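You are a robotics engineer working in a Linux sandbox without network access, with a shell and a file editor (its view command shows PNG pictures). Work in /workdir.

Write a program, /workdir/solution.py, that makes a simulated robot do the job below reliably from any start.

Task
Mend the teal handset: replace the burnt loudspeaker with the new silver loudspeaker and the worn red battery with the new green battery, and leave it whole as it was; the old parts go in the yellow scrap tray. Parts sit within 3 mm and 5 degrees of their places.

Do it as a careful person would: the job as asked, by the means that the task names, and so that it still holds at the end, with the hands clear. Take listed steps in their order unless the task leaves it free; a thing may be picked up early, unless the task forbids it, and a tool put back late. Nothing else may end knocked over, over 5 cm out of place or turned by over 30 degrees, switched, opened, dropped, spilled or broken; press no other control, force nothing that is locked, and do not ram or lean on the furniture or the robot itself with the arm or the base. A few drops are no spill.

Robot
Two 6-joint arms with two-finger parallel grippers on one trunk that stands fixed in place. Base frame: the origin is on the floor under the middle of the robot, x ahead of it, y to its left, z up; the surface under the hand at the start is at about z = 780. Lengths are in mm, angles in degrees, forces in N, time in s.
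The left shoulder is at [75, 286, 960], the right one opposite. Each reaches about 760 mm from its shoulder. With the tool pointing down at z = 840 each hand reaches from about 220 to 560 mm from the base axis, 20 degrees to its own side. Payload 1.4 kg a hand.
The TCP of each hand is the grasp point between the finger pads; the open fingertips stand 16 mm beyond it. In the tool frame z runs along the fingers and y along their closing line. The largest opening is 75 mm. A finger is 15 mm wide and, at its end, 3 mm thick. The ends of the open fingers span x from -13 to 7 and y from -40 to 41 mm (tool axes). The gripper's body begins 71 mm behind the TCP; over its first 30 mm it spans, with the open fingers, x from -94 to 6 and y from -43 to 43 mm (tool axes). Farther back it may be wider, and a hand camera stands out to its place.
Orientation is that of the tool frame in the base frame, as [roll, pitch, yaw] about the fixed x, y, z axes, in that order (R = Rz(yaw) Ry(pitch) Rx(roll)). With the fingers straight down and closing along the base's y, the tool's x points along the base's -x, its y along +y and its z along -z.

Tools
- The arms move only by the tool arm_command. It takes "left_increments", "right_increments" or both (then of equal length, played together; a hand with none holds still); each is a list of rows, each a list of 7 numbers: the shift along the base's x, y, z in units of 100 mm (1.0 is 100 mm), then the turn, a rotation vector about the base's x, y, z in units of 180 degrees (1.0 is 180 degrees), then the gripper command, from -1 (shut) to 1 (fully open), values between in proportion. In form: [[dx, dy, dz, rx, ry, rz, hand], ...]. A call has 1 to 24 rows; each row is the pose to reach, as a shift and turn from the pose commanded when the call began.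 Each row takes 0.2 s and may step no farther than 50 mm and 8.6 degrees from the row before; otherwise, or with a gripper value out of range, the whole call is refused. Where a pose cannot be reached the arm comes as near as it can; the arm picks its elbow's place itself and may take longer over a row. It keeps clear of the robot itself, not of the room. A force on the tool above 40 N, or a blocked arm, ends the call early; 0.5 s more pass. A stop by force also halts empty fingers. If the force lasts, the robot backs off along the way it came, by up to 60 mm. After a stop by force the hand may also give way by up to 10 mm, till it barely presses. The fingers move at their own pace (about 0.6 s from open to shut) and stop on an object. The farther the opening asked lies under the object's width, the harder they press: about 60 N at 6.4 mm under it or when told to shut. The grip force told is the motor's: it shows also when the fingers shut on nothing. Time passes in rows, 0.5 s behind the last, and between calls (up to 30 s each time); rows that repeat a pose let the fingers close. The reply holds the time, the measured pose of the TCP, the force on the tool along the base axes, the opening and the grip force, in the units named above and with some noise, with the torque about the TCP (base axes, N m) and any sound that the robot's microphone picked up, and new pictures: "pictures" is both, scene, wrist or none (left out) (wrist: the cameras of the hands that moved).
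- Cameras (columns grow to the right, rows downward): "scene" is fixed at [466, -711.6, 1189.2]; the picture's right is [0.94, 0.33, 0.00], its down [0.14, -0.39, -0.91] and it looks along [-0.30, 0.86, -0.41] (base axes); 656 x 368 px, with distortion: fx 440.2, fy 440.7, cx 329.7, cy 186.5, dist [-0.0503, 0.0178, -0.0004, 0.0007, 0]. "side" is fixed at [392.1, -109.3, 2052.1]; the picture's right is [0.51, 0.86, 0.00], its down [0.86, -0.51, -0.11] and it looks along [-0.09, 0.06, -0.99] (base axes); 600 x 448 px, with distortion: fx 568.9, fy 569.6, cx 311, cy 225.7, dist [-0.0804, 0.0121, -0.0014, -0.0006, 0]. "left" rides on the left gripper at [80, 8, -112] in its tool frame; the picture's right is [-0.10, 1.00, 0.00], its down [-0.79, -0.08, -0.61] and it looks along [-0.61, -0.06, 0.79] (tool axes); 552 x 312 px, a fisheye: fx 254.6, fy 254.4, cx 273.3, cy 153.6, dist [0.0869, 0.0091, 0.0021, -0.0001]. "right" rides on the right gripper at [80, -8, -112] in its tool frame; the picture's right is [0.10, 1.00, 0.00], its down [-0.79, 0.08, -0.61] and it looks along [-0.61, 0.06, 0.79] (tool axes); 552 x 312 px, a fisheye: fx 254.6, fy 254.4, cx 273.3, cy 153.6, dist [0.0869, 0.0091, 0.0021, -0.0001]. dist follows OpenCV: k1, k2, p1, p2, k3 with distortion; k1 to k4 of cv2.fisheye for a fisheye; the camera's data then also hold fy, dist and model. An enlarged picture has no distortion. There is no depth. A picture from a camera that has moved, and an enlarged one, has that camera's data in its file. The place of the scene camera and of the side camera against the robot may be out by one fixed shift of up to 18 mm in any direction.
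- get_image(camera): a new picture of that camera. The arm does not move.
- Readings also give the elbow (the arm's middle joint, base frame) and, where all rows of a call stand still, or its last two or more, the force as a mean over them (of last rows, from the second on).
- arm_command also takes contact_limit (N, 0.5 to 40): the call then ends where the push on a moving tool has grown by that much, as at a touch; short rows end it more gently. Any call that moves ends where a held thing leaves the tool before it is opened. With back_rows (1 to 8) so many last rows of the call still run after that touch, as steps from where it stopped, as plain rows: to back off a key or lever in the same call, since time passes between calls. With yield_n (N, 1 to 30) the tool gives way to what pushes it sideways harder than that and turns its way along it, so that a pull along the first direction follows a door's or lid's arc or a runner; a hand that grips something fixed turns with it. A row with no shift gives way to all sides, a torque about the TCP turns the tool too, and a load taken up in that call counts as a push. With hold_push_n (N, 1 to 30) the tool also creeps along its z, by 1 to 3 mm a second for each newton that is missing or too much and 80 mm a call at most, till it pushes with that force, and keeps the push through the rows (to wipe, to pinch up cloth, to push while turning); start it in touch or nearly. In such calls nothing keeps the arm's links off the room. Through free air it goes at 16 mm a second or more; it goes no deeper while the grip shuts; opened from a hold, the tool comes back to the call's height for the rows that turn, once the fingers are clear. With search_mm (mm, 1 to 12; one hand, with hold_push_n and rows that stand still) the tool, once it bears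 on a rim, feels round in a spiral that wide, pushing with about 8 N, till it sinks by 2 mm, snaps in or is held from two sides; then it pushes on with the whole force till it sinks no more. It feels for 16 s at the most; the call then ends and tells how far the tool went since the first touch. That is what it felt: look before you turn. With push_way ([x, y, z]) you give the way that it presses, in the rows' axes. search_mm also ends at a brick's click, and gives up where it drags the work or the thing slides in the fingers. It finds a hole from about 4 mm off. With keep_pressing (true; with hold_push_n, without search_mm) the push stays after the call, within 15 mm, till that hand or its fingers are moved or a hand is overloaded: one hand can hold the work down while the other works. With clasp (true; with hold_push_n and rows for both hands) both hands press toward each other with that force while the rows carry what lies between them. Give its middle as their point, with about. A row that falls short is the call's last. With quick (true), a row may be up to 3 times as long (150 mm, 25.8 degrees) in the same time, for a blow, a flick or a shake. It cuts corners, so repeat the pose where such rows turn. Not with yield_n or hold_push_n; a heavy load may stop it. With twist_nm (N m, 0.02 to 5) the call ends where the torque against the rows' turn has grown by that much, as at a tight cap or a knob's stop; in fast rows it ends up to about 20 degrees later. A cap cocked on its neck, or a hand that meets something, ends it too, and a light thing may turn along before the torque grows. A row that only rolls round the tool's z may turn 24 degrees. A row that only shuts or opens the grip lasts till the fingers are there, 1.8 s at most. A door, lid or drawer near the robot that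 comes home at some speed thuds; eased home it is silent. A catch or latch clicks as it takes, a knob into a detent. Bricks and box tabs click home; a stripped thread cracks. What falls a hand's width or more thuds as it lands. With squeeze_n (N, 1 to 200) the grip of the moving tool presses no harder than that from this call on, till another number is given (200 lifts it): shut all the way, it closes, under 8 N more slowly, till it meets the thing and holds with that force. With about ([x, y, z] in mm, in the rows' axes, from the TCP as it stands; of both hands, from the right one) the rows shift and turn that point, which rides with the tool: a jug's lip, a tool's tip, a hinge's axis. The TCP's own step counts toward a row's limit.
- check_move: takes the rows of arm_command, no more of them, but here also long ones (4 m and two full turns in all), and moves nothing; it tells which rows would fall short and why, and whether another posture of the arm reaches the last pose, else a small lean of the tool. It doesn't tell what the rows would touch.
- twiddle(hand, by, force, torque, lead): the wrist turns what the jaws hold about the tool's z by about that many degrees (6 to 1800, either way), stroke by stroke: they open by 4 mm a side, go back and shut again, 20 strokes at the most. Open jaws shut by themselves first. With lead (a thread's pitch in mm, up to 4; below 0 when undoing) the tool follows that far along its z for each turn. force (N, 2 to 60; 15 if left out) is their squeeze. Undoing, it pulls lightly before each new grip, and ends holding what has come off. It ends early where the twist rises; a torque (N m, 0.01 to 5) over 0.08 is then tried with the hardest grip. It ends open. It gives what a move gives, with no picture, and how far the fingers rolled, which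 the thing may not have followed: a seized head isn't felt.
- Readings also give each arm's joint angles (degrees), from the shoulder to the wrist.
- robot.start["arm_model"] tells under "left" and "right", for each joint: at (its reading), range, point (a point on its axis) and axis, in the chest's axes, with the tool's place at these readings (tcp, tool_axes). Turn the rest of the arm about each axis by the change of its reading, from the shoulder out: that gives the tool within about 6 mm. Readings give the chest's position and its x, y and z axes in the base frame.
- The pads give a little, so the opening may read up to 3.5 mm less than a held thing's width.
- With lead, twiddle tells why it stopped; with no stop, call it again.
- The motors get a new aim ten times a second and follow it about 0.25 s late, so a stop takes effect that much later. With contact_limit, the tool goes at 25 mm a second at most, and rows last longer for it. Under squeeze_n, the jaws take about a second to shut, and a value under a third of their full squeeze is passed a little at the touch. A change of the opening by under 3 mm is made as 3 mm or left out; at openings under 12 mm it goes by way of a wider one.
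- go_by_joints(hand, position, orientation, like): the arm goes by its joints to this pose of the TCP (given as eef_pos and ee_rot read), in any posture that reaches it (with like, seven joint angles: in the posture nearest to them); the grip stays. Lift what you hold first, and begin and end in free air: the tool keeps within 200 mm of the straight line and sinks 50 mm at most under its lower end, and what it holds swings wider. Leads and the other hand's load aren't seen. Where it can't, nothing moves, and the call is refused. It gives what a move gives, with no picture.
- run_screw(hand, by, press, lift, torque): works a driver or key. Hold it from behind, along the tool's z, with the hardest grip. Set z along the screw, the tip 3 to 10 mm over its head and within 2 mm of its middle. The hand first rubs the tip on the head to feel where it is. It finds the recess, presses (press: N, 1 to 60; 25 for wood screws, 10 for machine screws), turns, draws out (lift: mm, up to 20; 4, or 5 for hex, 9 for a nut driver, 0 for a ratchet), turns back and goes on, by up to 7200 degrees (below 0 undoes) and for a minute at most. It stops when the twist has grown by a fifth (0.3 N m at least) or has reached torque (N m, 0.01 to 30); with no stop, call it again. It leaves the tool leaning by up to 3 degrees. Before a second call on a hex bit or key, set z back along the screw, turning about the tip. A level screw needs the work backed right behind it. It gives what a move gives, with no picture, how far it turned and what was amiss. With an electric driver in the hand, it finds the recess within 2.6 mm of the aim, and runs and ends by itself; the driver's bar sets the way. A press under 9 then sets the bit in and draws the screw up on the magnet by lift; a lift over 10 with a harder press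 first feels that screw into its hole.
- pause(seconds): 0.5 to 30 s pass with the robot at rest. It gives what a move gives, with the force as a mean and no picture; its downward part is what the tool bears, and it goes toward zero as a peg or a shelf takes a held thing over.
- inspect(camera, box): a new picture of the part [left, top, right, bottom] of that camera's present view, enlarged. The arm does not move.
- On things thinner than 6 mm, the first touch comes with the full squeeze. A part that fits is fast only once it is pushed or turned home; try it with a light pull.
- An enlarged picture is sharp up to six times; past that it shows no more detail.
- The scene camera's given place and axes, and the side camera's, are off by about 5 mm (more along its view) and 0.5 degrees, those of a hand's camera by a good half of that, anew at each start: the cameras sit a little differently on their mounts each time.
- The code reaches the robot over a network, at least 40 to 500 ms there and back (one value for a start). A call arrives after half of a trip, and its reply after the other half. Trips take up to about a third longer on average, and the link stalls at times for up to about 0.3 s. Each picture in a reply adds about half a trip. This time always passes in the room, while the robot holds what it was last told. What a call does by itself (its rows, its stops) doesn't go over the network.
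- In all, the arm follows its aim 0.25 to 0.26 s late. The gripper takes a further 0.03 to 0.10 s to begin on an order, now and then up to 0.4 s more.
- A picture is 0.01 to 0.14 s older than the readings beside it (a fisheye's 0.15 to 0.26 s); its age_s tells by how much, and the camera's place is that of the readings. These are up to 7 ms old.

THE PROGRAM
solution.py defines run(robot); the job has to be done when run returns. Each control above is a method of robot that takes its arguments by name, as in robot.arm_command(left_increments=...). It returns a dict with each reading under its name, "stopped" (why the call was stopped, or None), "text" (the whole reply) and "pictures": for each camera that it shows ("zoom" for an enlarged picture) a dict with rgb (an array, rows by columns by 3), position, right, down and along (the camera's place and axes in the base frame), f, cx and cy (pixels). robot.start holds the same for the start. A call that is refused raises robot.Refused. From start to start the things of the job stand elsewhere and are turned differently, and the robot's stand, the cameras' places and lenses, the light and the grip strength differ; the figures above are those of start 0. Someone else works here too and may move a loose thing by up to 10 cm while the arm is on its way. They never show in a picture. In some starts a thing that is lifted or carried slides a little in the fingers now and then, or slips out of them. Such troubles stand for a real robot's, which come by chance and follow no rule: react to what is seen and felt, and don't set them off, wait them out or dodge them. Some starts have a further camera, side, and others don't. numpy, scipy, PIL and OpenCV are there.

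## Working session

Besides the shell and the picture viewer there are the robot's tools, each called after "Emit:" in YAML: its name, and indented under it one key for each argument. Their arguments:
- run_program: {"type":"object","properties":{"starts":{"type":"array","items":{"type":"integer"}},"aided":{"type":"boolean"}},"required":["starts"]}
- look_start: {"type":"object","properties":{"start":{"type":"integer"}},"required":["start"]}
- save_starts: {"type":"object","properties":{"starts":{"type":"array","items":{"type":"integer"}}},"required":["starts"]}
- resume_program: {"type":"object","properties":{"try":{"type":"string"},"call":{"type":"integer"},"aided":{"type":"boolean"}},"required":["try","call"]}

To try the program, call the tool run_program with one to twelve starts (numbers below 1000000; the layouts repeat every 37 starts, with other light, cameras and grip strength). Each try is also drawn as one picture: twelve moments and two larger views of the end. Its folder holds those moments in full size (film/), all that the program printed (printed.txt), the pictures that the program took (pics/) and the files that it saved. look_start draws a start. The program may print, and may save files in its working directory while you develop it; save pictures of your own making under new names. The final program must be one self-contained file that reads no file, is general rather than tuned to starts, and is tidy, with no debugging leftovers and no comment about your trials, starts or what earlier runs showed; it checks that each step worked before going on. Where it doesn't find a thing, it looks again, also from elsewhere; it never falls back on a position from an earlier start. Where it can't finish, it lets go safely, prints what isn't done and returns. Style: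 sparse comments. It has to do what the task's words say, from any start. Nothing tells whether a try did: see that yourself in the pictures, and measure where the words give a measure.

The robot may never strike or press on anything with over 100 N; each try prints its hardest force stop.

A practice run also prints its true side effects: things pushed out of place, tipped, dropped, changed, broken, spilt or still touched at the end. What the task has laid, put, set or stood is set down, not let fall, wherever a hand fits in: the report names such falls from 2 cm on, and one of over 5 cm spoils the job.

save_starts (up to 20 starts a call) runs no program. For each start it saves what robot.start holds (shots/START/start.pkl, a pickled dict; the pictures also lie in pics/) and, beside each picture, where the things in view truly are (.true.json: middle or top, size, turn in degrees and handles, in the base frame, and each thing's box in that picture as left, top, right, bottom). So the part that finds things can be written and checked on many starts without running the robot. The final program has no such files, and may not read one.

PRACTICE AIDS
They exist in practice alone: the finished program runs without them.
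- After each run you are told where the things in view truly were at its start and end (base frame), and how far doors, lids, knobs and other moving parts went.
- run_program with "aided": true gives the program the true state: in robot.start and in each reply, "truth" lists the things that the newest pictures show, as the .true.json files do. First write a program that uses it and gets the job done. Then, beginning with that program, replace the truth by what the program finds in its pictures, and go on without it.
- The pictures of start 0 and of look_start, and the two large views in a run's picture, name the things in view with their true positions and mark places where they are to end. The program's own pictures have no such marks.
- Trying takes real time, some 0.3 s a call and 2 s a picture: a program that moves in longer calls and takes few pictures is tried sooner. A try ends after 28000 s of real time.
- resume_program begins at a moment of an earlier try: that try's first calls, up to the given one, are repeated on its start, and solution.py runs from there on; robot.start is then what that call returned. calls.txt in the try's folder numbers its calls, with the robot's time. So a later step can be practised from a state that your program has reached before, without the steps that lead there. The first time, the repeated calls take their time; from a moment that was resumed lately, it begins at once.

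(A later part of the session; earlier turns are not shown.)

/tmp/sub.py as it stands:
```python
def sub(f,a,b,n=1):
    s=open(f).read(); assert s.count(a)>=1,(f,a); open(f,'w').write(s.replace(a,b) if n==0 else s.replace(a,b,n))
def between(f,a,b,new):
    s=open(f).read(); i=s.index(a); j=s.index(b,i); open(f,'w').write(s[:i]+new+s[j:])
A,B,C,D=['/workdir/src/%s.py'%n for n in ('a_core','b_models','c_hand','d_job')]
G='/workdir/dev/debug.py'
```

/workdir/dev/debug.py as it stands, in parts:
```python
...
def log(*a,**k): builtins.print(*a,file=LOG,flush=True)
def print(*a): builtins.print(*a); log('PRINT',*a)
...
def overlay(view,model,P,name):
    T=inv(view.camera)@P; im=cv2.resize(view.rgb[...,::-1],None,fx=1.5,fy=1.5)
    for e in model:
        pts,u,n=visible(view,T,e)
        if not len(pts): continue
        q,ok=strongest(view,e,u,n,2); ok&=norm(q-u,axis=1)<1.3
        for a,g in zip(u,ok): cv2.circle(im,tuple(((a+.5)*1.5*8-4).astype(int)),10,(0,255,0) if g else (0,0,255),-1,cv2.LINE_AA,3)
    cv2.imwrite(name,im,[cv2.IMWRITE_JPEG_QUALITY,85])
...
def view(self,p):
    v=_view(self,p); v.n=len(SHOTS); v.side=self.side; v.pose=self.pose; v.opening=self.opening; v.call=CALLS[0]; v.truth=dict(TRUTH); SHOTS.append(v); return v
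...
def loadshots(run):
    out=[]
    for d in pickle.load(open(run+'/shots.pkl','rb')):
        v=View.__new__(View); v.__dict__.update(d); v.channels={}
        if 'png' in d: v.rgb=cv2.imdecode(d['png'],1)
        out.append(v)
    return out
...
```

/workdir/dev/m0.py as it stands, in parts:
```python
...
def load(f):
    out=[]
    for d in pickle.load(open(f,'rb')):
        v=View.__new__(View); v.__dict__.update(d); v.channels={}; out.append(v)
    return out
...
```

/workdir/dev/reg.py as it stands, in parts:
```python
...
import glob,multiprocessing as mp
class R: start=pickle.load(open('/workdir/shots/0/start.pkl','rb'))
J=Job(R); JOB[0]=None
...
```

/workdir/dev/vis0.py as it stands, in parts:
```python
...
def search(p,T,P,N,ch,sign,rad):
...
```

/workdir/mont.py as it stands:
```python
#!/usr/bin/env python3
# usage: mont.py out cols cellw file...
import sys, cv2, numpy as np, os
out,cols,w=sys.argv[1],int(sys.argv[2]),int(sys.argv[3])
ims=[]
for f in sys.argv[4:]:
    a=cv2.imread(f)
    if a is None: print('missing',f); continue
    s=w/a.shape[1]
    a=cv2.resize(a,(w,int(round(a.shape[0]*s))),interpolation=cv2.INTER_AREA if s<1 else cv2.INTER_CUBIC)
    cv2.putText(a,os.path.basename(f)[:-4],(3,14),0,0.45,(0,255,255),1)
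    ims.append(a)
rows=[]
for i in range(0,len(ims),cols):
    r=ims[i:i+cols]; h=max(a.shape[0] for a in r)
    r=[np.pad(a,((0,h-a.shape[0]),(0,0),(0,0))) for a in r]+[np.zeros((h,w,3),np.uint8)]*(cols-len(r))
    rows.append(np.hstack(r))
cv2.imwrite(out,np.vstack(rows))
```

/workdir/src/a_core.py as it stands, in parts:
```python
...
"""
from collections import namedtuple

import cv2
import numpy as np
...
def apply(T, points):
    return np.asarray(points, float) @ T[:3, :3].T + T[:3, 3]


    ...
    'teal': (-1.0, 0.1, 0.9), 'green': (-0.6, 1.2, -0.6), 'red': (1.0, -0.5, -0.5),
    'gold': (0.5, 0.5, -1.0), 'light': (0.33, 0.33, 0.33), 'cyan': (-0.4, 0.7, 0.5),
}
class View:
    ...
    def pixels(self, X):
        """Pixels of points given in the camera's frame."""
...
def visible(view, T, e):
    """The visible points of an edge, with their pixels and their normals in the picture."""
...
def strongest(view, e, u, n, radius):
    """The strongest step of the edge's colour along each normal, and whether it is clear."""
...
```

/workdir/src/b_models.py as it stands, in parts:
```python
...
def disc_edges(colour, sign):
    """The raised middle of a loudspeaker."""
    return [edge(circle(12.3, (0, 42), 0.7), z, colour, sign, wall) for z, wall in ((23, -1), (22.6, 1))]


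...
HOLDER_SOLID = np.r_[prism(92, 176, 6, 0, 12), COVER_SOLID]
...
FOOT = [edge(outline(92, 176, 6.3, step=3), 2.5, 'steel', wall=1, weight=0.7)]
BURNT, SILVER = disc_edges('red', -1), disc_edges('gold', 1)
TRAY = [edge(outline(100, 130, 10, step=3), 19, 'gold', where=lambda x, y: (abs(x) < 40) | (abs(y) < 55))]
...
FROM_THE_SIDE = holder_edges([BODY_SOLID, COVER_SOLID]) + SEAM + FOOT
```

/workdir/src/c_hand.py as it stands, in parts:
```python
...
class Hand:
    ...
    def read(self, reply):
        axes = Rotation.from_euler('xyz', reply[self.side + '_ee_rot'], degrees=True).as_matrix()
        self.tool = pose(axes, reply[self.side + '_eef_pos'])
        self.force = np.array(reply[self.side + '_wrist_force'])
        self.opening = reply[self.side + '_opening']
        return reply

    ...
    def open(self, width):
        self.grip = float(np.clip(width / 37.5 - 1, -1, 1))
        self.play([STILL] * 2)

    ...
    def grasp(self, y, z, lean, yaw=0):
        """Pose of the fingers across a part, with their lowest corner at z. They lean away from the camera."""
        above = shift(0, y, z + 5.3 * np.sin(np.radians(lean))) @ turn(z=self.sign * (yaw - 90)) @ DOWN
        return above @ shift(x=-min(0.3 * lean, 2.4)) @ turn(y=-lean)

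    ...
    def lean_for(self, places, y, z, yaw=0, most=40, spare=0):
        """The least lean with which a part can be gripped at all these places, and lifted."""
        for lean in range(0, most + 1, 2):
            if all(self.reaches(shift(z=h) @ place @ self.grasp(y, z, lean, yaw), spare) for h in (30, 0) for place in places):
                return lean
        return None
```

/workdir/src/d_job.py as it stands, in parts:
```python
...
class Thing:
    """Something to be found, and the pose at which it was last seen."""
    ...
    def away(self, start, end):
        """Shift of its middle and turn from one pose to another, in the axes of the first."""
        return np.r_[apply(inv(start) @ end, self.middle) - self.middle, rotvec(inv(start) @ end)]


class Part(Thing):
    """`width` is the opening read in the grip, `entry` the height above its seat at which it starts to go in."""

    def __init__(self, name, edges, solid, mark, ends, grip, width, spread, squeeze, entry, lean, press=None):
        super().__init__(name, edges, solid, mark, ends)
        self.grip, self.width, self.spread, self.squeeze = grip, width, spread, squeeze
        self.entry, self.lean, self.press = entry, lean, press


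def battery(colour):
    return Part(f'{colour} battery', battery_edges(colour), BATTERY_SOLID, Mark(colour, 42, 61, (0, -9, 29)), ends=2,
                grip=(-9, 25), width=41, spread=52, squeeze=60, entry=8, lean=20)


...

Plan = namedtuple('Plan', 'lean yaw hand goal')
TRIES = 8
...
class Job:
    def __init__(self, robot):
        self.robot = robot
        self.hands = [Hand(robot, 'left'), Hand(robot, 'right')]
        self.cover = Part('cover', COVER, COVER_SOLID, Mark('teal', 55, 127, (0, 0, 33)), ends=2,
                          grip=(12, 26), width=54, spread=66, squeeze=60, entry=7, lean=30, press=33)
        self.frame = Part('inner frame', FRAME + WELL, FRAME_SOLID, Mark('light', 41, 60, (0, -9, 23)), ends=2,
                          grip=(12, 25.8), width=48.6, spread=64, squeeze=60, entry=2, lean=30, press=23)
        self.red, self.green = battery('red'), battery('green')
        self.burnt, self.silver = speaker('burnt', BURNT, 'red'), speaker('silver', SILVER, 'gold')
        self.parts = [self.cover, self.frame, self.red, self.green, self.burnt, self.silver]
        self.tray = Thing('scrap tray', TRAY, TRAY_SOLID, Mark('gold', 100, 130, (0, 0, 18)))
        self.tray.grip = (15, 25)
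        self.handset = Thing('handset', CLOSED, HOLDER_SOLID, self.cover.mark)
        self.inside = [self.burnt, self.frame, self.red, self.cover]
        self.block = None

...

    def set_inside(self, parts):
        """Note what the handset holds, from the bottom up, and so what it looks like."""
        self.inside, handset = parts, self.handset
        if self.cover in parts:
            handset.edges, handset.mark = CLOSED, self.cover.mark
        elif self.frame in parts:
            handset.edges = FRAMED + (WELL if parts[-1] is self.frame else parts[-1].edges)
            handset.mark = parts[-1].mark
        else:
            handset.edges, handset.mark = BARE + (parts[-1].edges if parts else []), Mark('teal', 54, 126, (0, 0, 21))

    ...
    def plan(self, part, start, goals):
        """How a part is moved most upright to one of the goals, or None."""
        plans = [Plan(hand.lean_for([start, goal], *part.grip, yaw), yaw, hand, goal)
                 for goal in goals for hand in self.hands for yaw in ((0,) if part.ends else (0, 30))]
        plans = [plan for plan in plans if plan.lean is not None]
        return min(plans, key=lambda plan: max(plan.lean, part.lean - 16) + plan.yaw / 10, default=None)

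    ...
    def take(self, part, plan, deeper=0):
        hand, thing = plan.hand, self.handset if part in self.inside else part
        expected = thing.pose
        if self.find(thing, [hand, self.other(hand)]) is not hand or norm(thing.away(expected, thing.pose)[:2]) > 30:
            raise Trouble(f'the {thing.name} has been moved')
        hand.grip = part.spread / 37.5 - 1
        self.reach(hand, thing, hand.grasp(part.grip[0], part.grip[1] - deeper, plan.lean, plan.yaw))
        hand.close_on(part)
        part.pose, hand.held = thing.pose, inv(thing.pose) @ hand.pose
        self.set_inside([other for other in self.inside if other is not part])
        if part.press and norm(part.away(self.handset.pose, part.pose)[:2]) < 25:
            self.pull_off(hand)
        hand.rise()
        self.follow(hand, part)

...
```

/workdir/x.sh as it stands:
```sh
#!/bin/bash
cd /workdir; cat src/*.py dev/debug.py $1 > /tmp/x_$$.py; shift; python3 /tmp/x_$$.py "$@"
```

```bash
cd /workdir && cat > dev/show.py <<'EOF'
# overlays: x.sh dev/show.py cols cellw run:n ...
class R: start=pickle.load(open('/workdir/shots/0/start.pkl','rb'))
J=Job(R); JOB[0]=None
P={p.name.replace(' ','_'):p for p in J.parts+[J.tray,J.handset]}; P['holder']=Thing('holder',FROM_THE_SIDE,HOLDER_SOLID,None)
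out=[]; C={}
for a in sys.argv[3:]:
    run,n=a.split(':'); run=run.replace('_','_start')
    if run not in C: C[run]=loadshots('runs/'+run)
    v=C[run][int(n)]; f='/tmp/%s_%s.jpg'%(run,n); out.append(f)
    if not getattr(v,'fits',None): cv2.imwrite(f,v.rgb[...,::-1]); continue
    J.set_inside([P[k.replace(' ','_')] for k in v.inside]); t=P[v.thing]
    for s in v.hidden:
        s=s[s[:,2]>5]
        if len(s)>2: v.rgb0=v.rgb
    overlay(v,t.edges,v.fits[0][1][0],f); im=cv2.imread(f)
    for s in v.hidden:
        s=s[s[:,2]>5]
        if len(s)>2: cv2.polylines(im,[cv2.convexHull((v.pixels(s)*1.5).clip(-2e4,2e4).astype(np.int32))],True,(255,0,255),1)
    cv2.imwrite(f,im)
import subprocess; subprocess.run(['python3','mont.py','/tmp/m.jpg']+sys.argv[1:3]+out)
EOF
./x.sh dev/show.py 3 560 042_13:170 042_15:120 042_11:100 042_13:64 042_14:36 042_1:41; grep "\* take" runs/042_start13/log.txt | tail -4; grep "\* take" runs/042_start15/log.txt | tail -1;  grep -h "see v.* handset" runs/042_*/log.txt runs/041*/log.txt | awk '{print int($7/20)*20}' | sort -n | uniq -c | head -8
```

```text
  * take c508 cover right lean 0 yaw 0
  * take c589 cover right lean 0 yaw 0
  * take c667 cover right lean 0 yaw 0
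  * take c730 cover right lean 0 yaw 0
  * take c293 cover right lean 0 yaw 0
      2 0
      5 20
    103 40
      8 60
      5 80
     51 100
     54 120
     27 140
```

View /tmp/m.jpg

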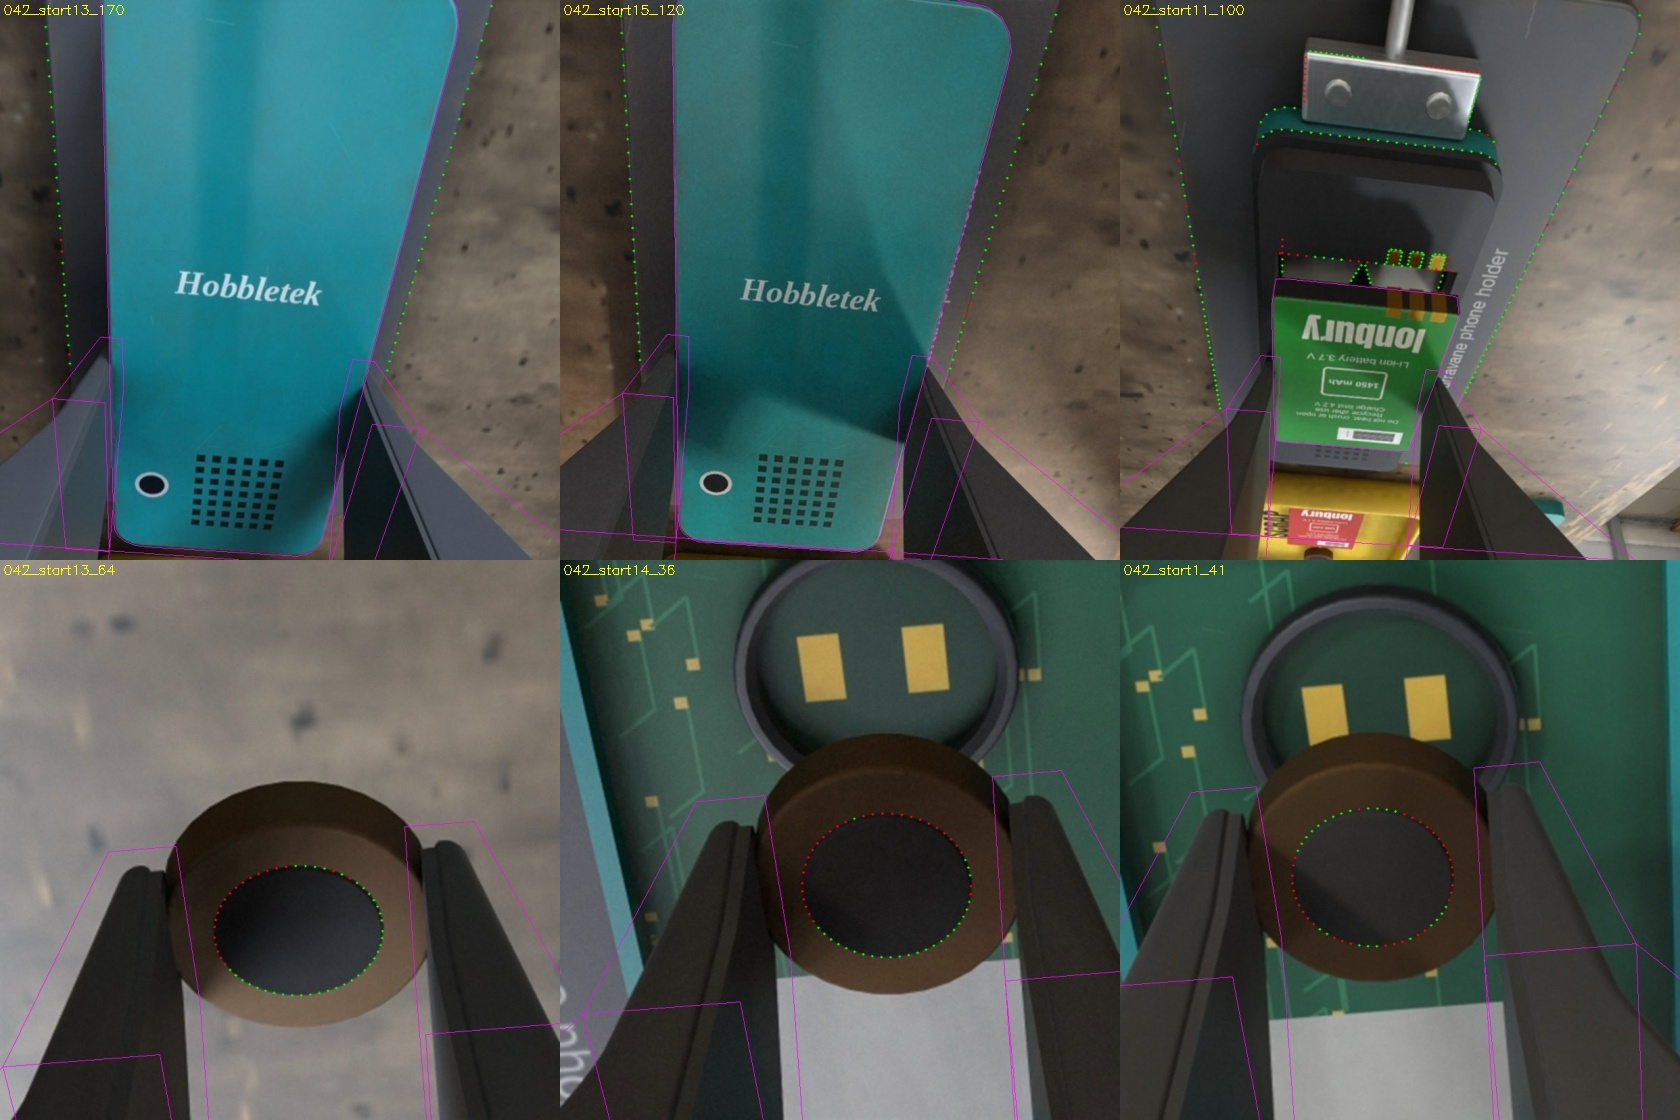

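```bash
cd /workdir && cat > dev/cond.py <<'EOF'
# how well is the handset's place fixed while a part is held over it
import glob,re
class R: start=pickle.load(open('/workdir/shots/0/start.pkl','rb'))
J=Job(R); JOB[0]=None
P={p.name.replace(' ','_'):p for p in J.parts+[J.tray,J.handset]}; P['holder']=Thing('holder',FROM_THE_SIDE,HOLDER_SOLID,None)
def sigma(v,model,pose_):
    T=inv(v.camera)@pose_; H=np.diag(np.repeat([(57.3*.5)**2,.0025],3)); 
    for e in model:
        pts,u,n=visible(v,T,e)
        if not len(pts): continue
        q,ok=strongest(v,e,u,n,2); X=apply(T,pts)
        Jc=np.c_[n/X[:,2:],-(n*X[:,:2]).sum(1)/X[:,2]**2]*v.f; Jc=Jc@T[:3,:3]
        Jc=np.c_[np.cross(pts-(0,0,25),Jc),Jc]; H=H+Jc.T@(Jc*(ok*e.weight)[:,None])
    s=np.sqrt(np.diag(inv(H))); return np.r_[s[3:],np.degrees(s[:3])]
for d in sorted(glob.glob('runs/'+sys.argv[1])):
    L=open(d+'/log.txt').read().split('\n'); S=None; cur=None; rows={}
    for l in L:
        k=re.search(r'\* take c\d+ (.*)',l)
        if k: take=k.group(1)
        if '  * insert' in l: cur=take
        elif '  * ' in l: cur=None
        k=re.search(r'see v(\d+) c\d+ . handset',l)
        if k and cur and ('cover' in cur or 'frame' in cur):
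            S=S or loadshots(d); v=S[int(k.group(1))]; J.set_inside([P[k.replace(' ','_')] for k in v.inside])
            rows.setdefault(cur,[]).append(np.r_[v.fits[0][1][2],sigma(v,J.handset.edges,v.fits[0][1][0])[:3]])
    for k,r in rows.items(): r=np.array(r); builtins.print(d[5:],k,len(r),'count',r[:,0].min(),'sigma',r[:,1:].max(0))
EOF
./x.sh dev/cond.py '04[12]_*' | sort -k2,4 | cut -c1-120
```

```text
041_start2 cover left lean 6 yaw 0 5 count 128.0 sigma [0.14 0.07 0.36]
041_start8 cover left lean 16 yaw 0 3 count 138.0 sigma [0.12 0.07 0.24]
041_start9 cover left lean 0 yaw 0 3 count 104.0 sigma [0.18 0.07 0.4 ]
042_start1 cover left lean 4 yaw 0 4 count 133.0 sigma [0.14 0.06 0.38]
042_start10 cover left lean 0 yaw 0 3 count 131.0 sigma [0.16 0.07 0.44]
042_start11 cover left lean 0 yaw 0 3 count 128.0 sigma [0.16 0.06 0.4 ]
042_start14 cover left lean 0 yaw 0 5 count 131.0 sigma [0.16 0.07 0.4 ]
042_start13 cover right lean 0 yaw 0 85 count 55.0 sigma [ 0.97 20.    0.48]
042_start15 cover right lean 0 yaw 0 14 count 58.0 sigma [ 0.97 20.    0.51]
041_start2 inner frame left lean 4 yaw 0 3 count 107.0 sigma [0.17 0.08 0.37]
041_start22 inner frame left lean 14 yaw 0 3 count 118.0 sigma [0.14 0.08 0.22]
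041_start8 inner frame left lean 16 yaw 0 3 count 118.0 sigma [0.14 0.07 0.23]
041_start9 inner frame left lean 0 yaw 0 5 count 104.0 sigma [0.19 0.08 0.39]
042_start1 inner frame left lean 2 yaw 0 6 count 112.0 sigma [0.17 0.08 0.37]
042_start10 inner frame left lean 0 yaw 0 4 count 112.0 sigma [0.18 0.08 0.41]
042_start11 inner frame left lean 0 yaw 0 6 count 106.0 sigma [0.18 0.08 0.38]
042_start13 inner frame left lean 18 yaw 0 11 count 118.0 sigma [0.16 0.09 0.27]
042_start14 inner frame left lean 0 yaw 0 5 count 110.0 sigma [0.18 0.08 0.37]
042_start15 inner frame left lean 18 yaw 0 5 count 112.0 sigma [0.14 0.09 0.22]Traceback (most recent call last):
  File "/tmp/x_19578.py", line 1246, in <module>
    S=S or loadshots(d); v=S[int(k.group(1))]; J.set_inside([P[k.replace(' ','_')] for k in v.inside])
           ~~~~~~~~~^^^
  File "/tmp/x_19578.py", line 1193, in loadshots
    for d in pickle.load(open(run+'/shots.pkl','rb')):
                         ~~~~^^^^^^^^^^^^^^^^^^^^^^^
FileNotFoundError: [Errno 2] No such file or directory: 'runs/042_start22/shots.pkl'
```

```bash
cd /workdir && python3 - <<'EOF'
exec(open('/tmp/sub.py').read())
sub(B,"disc_edges('red', -1)","disc_edges('steel', 1)")
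between(D,"class Part(Thing):","def battery(",'''class Part(Thing):
    """Something to be gripped. `width` is the opening read in the grip, `entry` the height above its seat at
    which it starts to go in. The right hand fits a long part by `right_y`, to keep the handset's end in view."""

    def __init__(self, name, edges, solid, mark, ends, grip, width, spread, squeeze, entry, lean, press=None, right_y=None):
        super().__init__(name, edges, solid, mark, ends)
        self.grip, self.width, self.spread, self.squeeze = grip, width, spread, squeeze
        self.entry, self.lean, self.press = entry, lean, press
        self.right_y = grip[0] if right_y is None else right_y


''')
sub(D,"'lean yaw hand goal'","'lean yaw y hand goal'")
sub(D,"lean=30, press=33)","lean=30, press=33, right_y=-12)")
sub(D,"lean=30, press=23)","lean=30, press=23, right_y=-31)")
between(D,"        plans = [Plan(hand.lean_for","        return min(plans",'''        plans = []
        for goal, hand, yaw in product(goals, self.hands, (0,) if part.ends else (0, 30)):
            y = part.right_y if hand.sign < 0 and self.on_handset(part, goal) else part.grip[0]
            lean = hand.lean_for([start, goal], y, part.grip[1], yaw)
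            if lean is not None:
                plans.append(Plan(lean, yaw, y, hand, goal))
''')
sub(D,"hand.grasp(part.grip[0], part.grip[1] - deeper,","hand.grasp(plan.y, part.grip[1] - deeper,")
sub(D,"if part.press and norm(part.away(self.handset.pose, part.pose)[:2]) < 25:","if part.press and self.on_handset(part, part.pose):")
sub(D,"    def set_inside(self","""    def on_handset(self, part, place):
        return norm(part.away(self.handset.pose, place)[:2]) < 25

    def set_inside(self""")
sub(A,"from collections import namedtuple\n","from collections import namedtuple\nfrom itertools import product\n")
EOF
export OMP_NUM_THREADS=1; ./x.sh dev/reg.py '04[12]_*' burnt; for t in silver_loud green_batt red_batt cover inner_frame handset scrap_tray; do echo $t $(grep -h "see v.* $t" runs/042_*/log.txt runs/041*/log.txt | awk '{print $6}' | sort -n | awk '{a[NR]=$1} END{for(i=1;i<=NR&&i<=26;i++) printf "%s ",a[i]; print "of",NR}'); done
```

```text
57 old ok 56 new ok 57 time 0.013994063701754373 0.066253536
041_start2 61 burnt_loudspeaker 1.00 56 -> 1.00 56 [-0.13 -1.8  -2.75 -0.31 -0.86  0.01]
041_start2 62 burnt_loudspeaker 1.00 56 -> 1.00 56 [-0.16 -1.7  -2.67  0.23 -0.49 -0.  ]
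041_start2 65 burnt_loudspeaker 1.00 56 -> 1.00 56 [-0.2  -1.99 -4.56  0.48 -0.47  0.  ]
041_start22 50 burnt_loudspeaker 1.00 56 -> 1.00 56 [-0.2  -1.44 -1.65  0.26 -0.01 -0.  ]
041_start22 51 burnt_loudspeaker 1.00 56 -> 1.00 56 [-0.16 -1.16 -1.32  0.19 -0.44  0.  ]
041_start22 54 burnt_loudspeaker 1.00 56 -> 1.00 56 [-0.18 -1.24 -2.98  0.63 -0.23  0.  ]
041_start8 44 burnt_loudspeaker 1.00 56 -> 1.00 56 [-0.12 -1.27 -1.53  0.39 -0.57  0.  ]
041_start8 45 burnt_loudspeaker 1.00 56 -> 1.00 56 [-0.11 -1.19 -1.47  0.46 -0.78 -0.  ]
041_start8 48 burnt_loudspeaker 1.00 56 -> 1.00 56 [-0.22 -1.11 -2.78 -0.33  0.33 -0.  ]
041_start9 37 burnt_loudspeaker 1.00 56 -> 0.98 55 [-0.07 -1.27 -2.06 -0.4  -0.83  0.01]
041_start9 38 burnt_loudspeaker 0.98 55 -> 1.00 56 [-0.07 -1.34 -2.15 -0.27 -0.92  0.  ]
041_start9 41 burnt_loudspeaker 1.00 56 -> 1.00 56 [-0.12 -1.06 -2.83 -0.06 -0.52  0.  ]
042_start1 41 burnt_loudspeaker 1.00 56 -> 1.00 56 [-0.14 -1.08 -1.68  0.   -0.75  0.  ]
042_start1 42 burnt_loudspeaker 0.96 54 -> 1.00 56 [-0.14 -1.1  -1.75  0.31 -0.83 -0.  ]
042_start1 45 burnt_loudspeaker 1.00 56 -> 1.00 56 [-0.16 -1.07 -2.76 -0.36 -0.36  0.  ]
042_start1 198 burnt_loudspeaker 1.00 56 -> 1.00 56 [-0.22 -1.24 -2.8  -0.    0.23 -0.  ]
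042_start10 37 burnt_loudspeaker 0.95 53 -> 1.00 56 [-0.16 -1.32 -1.98 -0.38 -0.41  0.  ]
042_start10 38 burnt_loudspeaker 1.00 56 -> 1.00 56 [-0.11 -1.02 -1.61  0.33 -0.71  0.  ]
042_start10 41 burnt_loudspeaker 1.00 56 -> 1.00 56 [-0.23 -1.35 -3.22  0.04  0.15 -0.  ]
042_start10 131 burnt_loudspeaker 1.00 56 -> 1.00 56 [-0.23 -1.14 -2.59  0.21  0.01 -0.  ]
042_start11 38 burnt_loudspeaker 1.00 56 -> 1.00 56 [-0.13 -1.21 -1.81 -0.14 -0.94  0.01]
042_start11 39 burnt_loudspeaker 1.00 56 -> 0.98 55 [-0.12 -1.15 -1.75  0.27 -0.88  0.  ]
042_start11 42 burnt_loudspeaker 1.00 56 -> 1.00 56 [-0.23 -1.32 -2.95 -0.01  0.16 -0.  ]
042_start11 138 burnt_loudspeaker 1.00 56 -> 1.00 56 [-0.23 -1.4  -3.01  0.12 -0.14 -0.  ]
042_start13 46 burnt_loudspeaker 1.00 56 -> 1.00 56 [-0.02 -2.11 -3.29  0.46 -0.36  0.  ]
042_start13 47 burnt_loudspeaker 1.00 56 -> 1.00 56 [-0.14 -1.46 -2.03  0.77  0.04 -0.  ]
042_start13 48 burnt_loudspeaker 1.00 56 -> 1.00 56 [-0.12 -1.55 -1.89  0.67 -0.14 -0.  ]
042_start13 49 burnt_loudspeaker 1.00 56 -> 1.00 56 [-0.09 -1.6  -1.84  0.77 -0.33 -0.  ]
042_start13 50 burnt_loudspeaker 1.00 56 -> 1.00 56 [-0.1  -1.69 -1.9   0.5  -0.11  0.  ]
042_start13 51 burnt_loudspeaker 1.00 56 -> 1.00 56 [-0.11 -1.59 -1.76  0.71 -0.01 -0.  ]
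042_start13 52 burnt_loudspeaker 1.00 56 -> 1.00 56 [-0.13 -1.71 -1.97  0.57 -0.08  0.  ]
042_start13 53 burnt_loudspeaker 1.00 56 -> 1.00 56 [-0.1  -1.61 -1.8   0.74 -0.21 -0.  ]
042_start13 54 burnt_loudspeaker 1.00 56 -> 1.00 56 [-0.1  -1.42 -1.64  0.84 -0.23  0.  ]
042_start13 55 burnt_loudspeaker 0.68 38 -> 1.00 56 [-0.07 -1.36 -1.59  0.9  -0.69 -0.  ]
042_start13 57 burnt_loudspeaker 1.00 56 -> 1.00 56 [-0.09 -1.98 -3.36  0.46 -0.21  0.  ]
042_start13 58 burnt_loudspeaker 1.00 56 -> 1.00 56 [-0.08 -1.82 -3.07  0.63 -0.19  0.  ]
042_start13 59 burnt_loudspeaker 1.00 56 -> 1.00 56 [-0.1  -1.54 -2.21  0.58 -0.29  0.  ]
042_start13 60 burnt_loudspeaker 1.00 56 -> 1.00 56 [-0.11 -1.48 -1.9   0.73 -0.15 -0.  ]
042_start13 61 burnt_loudspeaker 1.00 56 -> 1.00 56 [-0.1  -1.6  -1.83  0.65 -0.11 -0.  ]
042_start13 62 burnt_loudspeaker 1.00 56 -> 1.00 56 [-0.09 -1.61 -1.8   0.76 -0.05 -0.  ]
042_start13 63 burnt_loudspeaker 1.00 56 -> 1.00 56 [-0.12 -1.71 -1.93  0.46  0.02  0.  ]
042_start13 64 burnt_loudspeaker 0.75 42 -> 1.00 56 [-0.1  -1.78 -1.99  0.53 -0.26 -0.  ]
042_start13 65 burnt_loudspeaker 0.82 46 -> 1.00 56 [-0.1  -1.74 -1.96  0.66 -0.45 -0.  ]
042_start13 68 burnt_loudspeaker 1.00 56 -> 1.00 56 [-0.06 -1.49 -3.32  0.1  -0.1   0.  ]
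042_start14 36 burnt_loudspeaker 0.86 48 -> 1.00 56 [-0.16 -1.41 -2.14  0.14 -0.84  0.  ]
042_start14 37 burnt_loudspeaker 0.86 48 -> 0.98 55 [-0.15 -1.28 -1.91  0.15 -0.81  0.  ]
042_start14 40 burnt_loudspeaker 1.00 56 -> 1.00 56 [-0.19 -1.51 -3.51  0.17 -0.17  0.  ]
042_start14 144 burnt_loudspeaker 1.00 56 -> 1.00 56 [-0.27 -1.73 -4.14  0.11  0.4  -0.  ]
042_start15 46 burnt_loudspeaker 0.98 55 -> 1.00 56 [-0.12 -1.54 -1.72  0.31 -0.98  0.  ]
042_start15 47 burnt_loudspeaker 0.96 54 -> 0.98 55 [-0.11 -1.38 -1.55  0.34 -1.1  -0.  ]
042_start15 50 burnt_loudspeaker 1.00 56 -> 1.00 56 [-0.3  -0.97 -2.79 -0.5  -0.5   0.01]
042_start15 158 burnt_loudspeaker 1.00 56 -> 1.00 56 [-0.3  -1.   -2.55 -0.38 -0.27  0.  ]
042_start7 51 burnt_loudspeaker 0.98 55 -> 1.00 56 [-0.1  -1.17 -1.7  -0.24 -0.4   0.  ]
042_start7 52 burnt_loudspeaker 0.96 54 -> 1.00 56 [-0.07 -1.26 -1.89  0.12 -0.9  -0.  ]
042_start7 55 burnt_loudspeaker 1.00 56 -> 1.00 56 [-0.16 -1.49 -3.32 -0.08 -0.08  0.  ]
042_start7 176 burnt_loudspeaker 1.00 56 -> 1.00 56 [-0.12 -1.29 -2.89  0.06 -0.17  0.  ]
silver_loud 0.00 0.00 0.91 0.93 0.95 0.95 0.95 0.95 0.95 0.96 0.96 0.96 0.96 0.96 0.96 0.96 0.96 0.96 0.96 0.96 0.96 0.98 0.98 0.98 0.98 0.98 of 277
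green_batt 0.29 0.29 0.31 0.32 0.33 0.33 0.34 0.38 0.40 0.40 0.41 0.43 0.44 0.44 0.44 0.48 0.92 0.93 0.94 0.94 0.94 0.94 0.94 0.94 0.94 0.95 of 220
red_batt 0.81 0.87 0.93 0.93 0.94 0.94 0.94 0.94 0.94 0.94 0.94 0.94 0.94 0.95 0.95 0.95 0.95 0.95 0.95 0.95 0.95 0.95 0.95 0.95 0.95 0.95 of 62
cover 0.40 0.41 0.41 0.41 0.86 0.86 0.87 0.87 0.87 0.88 0.89 0.89 0.89 0.89 0.91 0.92 0.92 0.94 0.94 0.94 0.94 0.94 0.95 0.95 0.95 0.96 of 373
inner_frame 0.05 0.11 0.14 0.21 0.27 0.31 0.32 0.33 0.82 0.83 0.84 0.84 0.85 0.86 0.86 0.86 0.86 0.86 0.87 0.87 0.87 0.87 0.87 0.87 0.87 0.87 of 232
handset 0.15 0.29 0.30 0.30 0.36 0.38 0.39 0.42 0.47 0.47 0.48 0.50 0.50 0.58 0.62 0.73 0.75 0.75 0.77 0.80 0.80 0.80 0.80 0.80 0.81 0.81 of 855
scrap_tray 0.05 0.05 0.06 0.06 0.18 0.26 0.30 0.44 0.46 0.50 0.50 0.65 0.66 0.66 0.78 0.82 0.82 0.84 0.85 0.86 0.87 0.87 0.87 0.87 0.88 0.88 of 92
```

```bash
cd /workdir && for s in 1 7 13; do echo "== $s"; grep -n -B32 "PRINT Trying again: the silver loudspeaker does not lie" runs/042_start$s/log.txt | grep -v "see v" | cut -c1-150 | tail -20; done
```

```text
== 1
349-    misfit silver loudspeaker [ 1.32 -0.36  6.94 -0.05  0.03 -0.12] F [ 3.6 -1.6 -0.1] held [ 0.33 43.35 20.22]
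350-        c278 l t301 n2 [-0.4  0.8 -3.6] -> [507.  149.   40.6] F [-2.9  1.1 -1. ] op 18.7 q50/72
353-    misfit silver loudspeaker [ 0.22  1.06  5.38  0.19  0.28 -0.05] F [-2.9  1.1 -1. ] held [ 0.23 42.97 20.29]
354-        c281 l t302 n2 [ 0.  -0.6 -0.3] -> [507.4 148.5  41. ] F [-4.2  2.1 -0.8] op 18.7 q50/72
357-    misfit silver loudspeaker [ 0.91  0.85  6.15  0.16  0.19 -0.05] F [-4.2  2.1 -0.8] held [ 0.16 42.91 20.04]
358-        c284 l t303 n2 [-0.5 -0.4 -0.7] -> [507.5 148.4  39.9] F [0.6 0.  0.6] op 18.7 q50/72
361-    misfit silver loudspeaker [ 1.11  0.72  5.36  0.05  0.07 -0.04] F [0.6 0.  0.6] held [ 0.17 43.06 19.85]
362-        c287 l t304 n2 [-0.4 -0.2 -0.4] -> [505.9 148.1  38.6] F [ 6.3 -2.4 -0.4] op 18.7 q52/70
365-    misfit silver loudspeaker [ 0.05  1.51  3.76 -0.11 -0.19  0.02] F [ 6.3 -2.4 -0.4] held [ 0.17 42.53 20.16]
366-        c290 l t306 n6 [-0.   0.  -5.9] -> [505.5 147.2  35.3] F [ 2.1 -0.3  3.3] op 18.7 q53/70
369-    misfit silver loudspeaker [-0.23  1.28  0.69  0.26 -0.26 -0.01] F [ 2.1 -0.3  3.3] held [ 0.14 43.05 20.05]
370-        c293 l t308 n5 [ 0.   0.  -0.4] -> [505.6 147.6  34.9] F [-1.6  1.1  2.5] op 18.7 q53/70
371-        c294 l t309 n2 [0. 0. 0.] -> [505.5 147.2  34.8] F [-3.   1.5  0.6] op 31.7 q53/70
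372-        c295 l t310 n3 [-0.7 -0.7 50.9] -> [503.7 147.1  80.1] F [ 0.1  0.5 -0.6] op 31.7 q46/79
373-  * seat c295 silver loudspeaker
374-  * find c295 silver loudspeaker
375-        c296 l t312 n1 [ 0.5 -1.2 16.4] -> [504.1 145.3  98.7] F [-1.5  0.8 -0.3] op 74.9 q43/81
379-    misfit silver loudspeaker [-0.15  0.91 -1.42  8.19  0.4  -0.31] F [-1.5  0.8 -0.3]  
380:PRINT Trying again: the silver loudspeaker does not lie in its seat.
== 7
296-  * insert c237 left silver loudspeaker
297-        c238 l t285 n5 [ -0.    0.7 -15.3] -> [412.3  86.8  48.4] F [-0.1  0.3  0.7] op 18.7 q82/56
300-    misfit silver loudspeaker [ 0.98  0.4  12.65  0.01  0.24 -0.03] F [-0.1  0.3  0.7] held [-0.22 42.95 21.37]
301-        c241 l t287 n3 [-0.6 -0.3 -6.6] -> [410.7  87.7  40.6] F [ 1.5 -1.   0.1] op 18.7 q84/54
304-    misfit silver loudspeaker [-0.59  1.66  4.73  0.02  0.27 -0.01] F [ 1.5 -1.   0.1] held [-0.52 42.75 21.25]
305-        c244 l t288 n2 [ 0.1 -0.8  0.1] -> [411.2  86.8  40.4] F [ 2.5 -1.   0.7] op 18.7 q84/54
308-    misfit silver loudspeaker [-0.32  0.82  4.23 -0.19  0.06 -0.  ] F [ 2.5 -1.   0.7] held [ 0.22 42.86 21.76]
309-        c247 l t290 n2 [ 0.3 -0.4  0.4] -> [411.4  85.5  40.7] F [-0.8  1.  -0.2] op 18.7 q83/54
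312-    misfit silver loudspeaker [ 0.43 -0.3   4.93 -0.26  0.03 -0.08] F [-0.8  1.  -0.2] held [-0.25 42.74 21.11]
313-        c250 l t292 n6 [ 0.  0. -7.] -> [412.4  86.   35.4] F [ 1.1 -0.6  3.7] op 18.7 q84/53
316-    misfit silver loudspeaker [ 0.76 -0.59  0.32 -0.15  0.11 -0.12] F [ 1.1 -0.6  3.7] held [-0.06 42.52 20.94]
317-        c253 l t295 n5 [ 0.   0.  -0.4] -> [411.9  85.3  35.5] F [ 0.9 -1.2  5.5] op 18.7 q84/53
318-        c254 l t296 n2 [0. 0. 0.] -> [415.8  84.7  36. ] F [ 2.1 -1.8  5.1] op 31.7 q84/52
319-        c255 l t297 n3 [ 4.3 -1.1 51.4] -> [415.4  84.4  82. ] F [-1.6  1.4 -0.6] op 31.7 q78/61
320-  * seat c255 silver loudspeaker
321-  * find c255 silver loudspeaker
322-        c256 l t298 n1 [-3.8  1.6 16. ] -> [411.2  85.8  98. ] F [-1.6  0.7 -0.7] op 74.9 q76/65
326-    misfit silver loudspeaker [ 2.22 -0.86 -0.85  0.17 -8.56 -0.19] F [-1.6  0.7 -0.7]  
327:PRINT Trying again: the silver loudspeaker does not lie in its seat.
== 13
337-    misfit silver loudspeaker [-0.02 -0.2   5.87  0.01 -0.09 -0.02] F [ 0.3 -0.1  0.2] held [ 0.12 41.42 20.57]
338-        c271 r t317 n6 [-0.1  0.  -8. ] -> [457.5   2.1  35.9] F [-1.1  0.1  4.3] op 18.7 q50/63
341-    misfit silver loudspeaker [ 0.31  1.87  0.89  1.95 -0.97 -0.01] F [-1.1  0.1  4.3] held [ 0.26 40.23 20.11]
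342-        c274 r t323 n24 [0. 0. 0.] -> [457.8   1.4  35.8] F [-2.9 -3.4  3. ] op 18.7 q50/63
345-    misfit silver loudspeaker [ 0.51  1.62  0.62  1.8  -1.19 -0.03] F [-2.9 -3.4  3. ] held [ 0.14 39.94 20.65]
346-        c277 r t325 n5 [ 0.  0. 10.] -> [459.4   2.   42.2] F [-3.4 -3.  -0.1] op 18.7 q49/64
347-        c278 r t326 n2 [ 0.1 -0.9  2.4] -> [459.    1.8  44.6] F [ 3.1  1.7 -0.8] op 18.7 q42/69
350-    misfit silver loudspeaker [ 1.29  0.92  8.9   0.35 -0.45  0.06] F [ 3.1  1.7 -0.8] held [ 0.09 40.07 20.92]
351-        c281 r t327 n3 [-0.3  0.3 -4.7] -> [457.8   0.7  41.6] F [-0.3 -0.2  0.9] op 18.7 q42/69
354-    misfit silver loudspeaker [-0.1  -0.32  6.34  0.   -0.08  0.01] F [-0.3 -0.2  0.9] held [ 0.42 39.91 20.84]
355-        c284 r t329 n6 [-0.1  0.  -8.4] -> [457.8   1.2  35.1] F [2.7 3.  4. ] op 18.7 q44/68
358-    misfit silver loudspeaker [ 0.06 -0.07  0.31 -0.15 -0.08  0.11] F [2.7 3.  4. ] held [ 0.22 40.05 20.64]
359-        c287 r t331 n5 [ 0.   0.  -0.4] -> [458.    0.2  34.8] F [4.1 2.3 5. ] op 18.7 q44/68
360-        c288 r t332 n2 [0. 0. 0.] -> [458.6   0.3  33.5] F [0.  0.8 0.7] op 31.7 q44/67
361-        c289 r t333 n3 [ 0.9 -0.6 53.2] -> [459.9   2.   86.4] F [-4.4 -3.9 -0.9] op 31.7 q31/79
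362-  * seat c289 silver loudspeaker
363-  * find c289 silver loudspeaker
364-        c290 r t335 n1 [-1.8 -1.  16.9] -> [456.4  -1.2 102.5] F [3.7 3.4 0.8] op 75.0 q44/72
368-    misfit silver loudspeaker [-2.82 -1.14 -4.82 -0.85  0.52 -0.15] F [3.7 3.4 0.8]  
369:PRINT Trying again: the silver loudspeaker does not lie in its seat.
```

```bash
cd /workdir && python3 - <<'EOF'
exec(open('/tmp/sub.py').read())
sub(B,"disc_edges('steel', 1)","disc_edges('brown', -1)")
sub(A,"'cyan': (-0.4, 0.7, 0.5),","'cyan': (-0.4, 0.7, 0.5), 'brown': (2.0, -0.7, -1.3),")
EOF
export OMP_NUM_THREADS=1; ./x.sh dev/reg.py '04[12]_*' burnt | head; grep -A7 "\* seat c.* silver" runs/037*/log.txt runs/04[12]*/log.txt | grep misfit | sed 's/log.txt-//; s/silver loudspeaker//' | cut -c6-90;  for s in 1 7 13 10 11 14; do grep -A5 "\* seat c.* silver" runs/042_start$s/log.txt | grep -m2 "see v" | tail -1 | awk -v s=$s '{printf "042_%s:%s ", s, substr($2,2)}'; grep -A12 "\* insert c.* silver" runs/042_start$s/log.txt | grep -m3 "see v.*silver" | tail -1 | awk -v s=$s '{printf "042_%s:%s ", s, substr($2,2)}'; done > /tmp/l; cat /tmp/l;  ./x.sh dev/show.py 4 440 $(cat /tmp/l)
```

```text
57 old ok 56 new ok 57 time 0.01606620938596493 0.073826222
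042_start13 55 burnt_loudspeaker 0.68 38 -> 1.00 56 [ 0.    0.53  0.57  0.36 -0.36 -0.  ]
037_start3/    misfit  [-0.33 -0.44 -0.75  0.31  0.18 -0.75] F [-4.3  4.7  0.1]  
037_start4/    misfit  [ 0.02 -0.37 -1.11  0.12  0.37  0.21] F [-4.   3.6 -1.1]  
037_start6/    misfit  [-0.08 -1.14 -1.76  0.2  -0.08  0.19] F [-4.5  3.8 -1.2]  
041_start2/    misfit  [ 0.01 -0.12 -2.05  0.18  0.11  0.21] F [ 2.1 -2.1 -0.4]  
041_start22/    misfit  [ 0.09  0.43 -0.04 -0.16  0.33  0.14] F [1.5 2.1 1.2]  
041_start8/    misfit  [ 0.05 -1.25 -1.31  0.1   0.43 -0.28] F [ 1.7 -0.8 -0.1]  
041_start9/    misfit  [-0.03  1.3  -0.52  8.1   0.51 -0.49] F [ 1.4 -1.3  0.7]  
041_start9/    misfit  [ 0.07  0.17 -0.3   0.11  0.52  0.14] F [ 0.2 -0.9  0.4]  
042_start1/    misfit  [-0.15  0.91 -1.42  8.19  0.4  -0.31] F [-1.5  0.8 -0.3]  
042_start1/    misfit  [ 0.06 -0.08 -0.86 -0.2   0.36  0.27] F [-0.3 -0.3 -1.3]  
042_start10/    misfit  [-0.44 -0.27  0.45 -0.58 -0.02  0.15] F [1.3 3.5 0.6]  
042_start11/    misfit  [-0.15 -0.72 -1.18  0.16  0.09 -0.25] F [ 0.5 -0.1 -1.3]  
042_start13/    misfit  [-2.82 -1.14 -4.82 -0.85  0.52 -0.15] F [3.7 3.4 0.8]  
042_start13/    misfit  [-0.01  0.88 -1.63 -0.44 -0.13 -0.16] F [3.7 3.4 0.8]  
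042_start14/    misfit  [ 0.4  -0.87 -1.82 -0.1  -0.33 -0.09] F [-0.7 -0.8 -1. ]  
042_start15/    misfit  [-0.17  1.25 -1.7  -0.32  0.59 -0.11] F [3.2 3.2 1.6]  
042_start22/    misfit  [ 0.03 -0.06  0.51 -0.38  0.21  0.  ] F [ 0.5  0.  -1.1]  
042_start7/    misfit  [ 2.22 -0.86 -0.85  0.17 -8.56 -0.19] F [-1.6  0.7 -0.7]  
042_start7/    misfit  [-0.53 -0.83 -1.68 -0.03 -0.21  0.2 ] F [ 2.3 -1.7  0.1]  
042_1:96 042_1:79 042_7:80 042_7:73 042_13:92 042_13:81 042_10:59 042_10:56 042_11:63 042_11:60 042_14:60 042_14:57 
```

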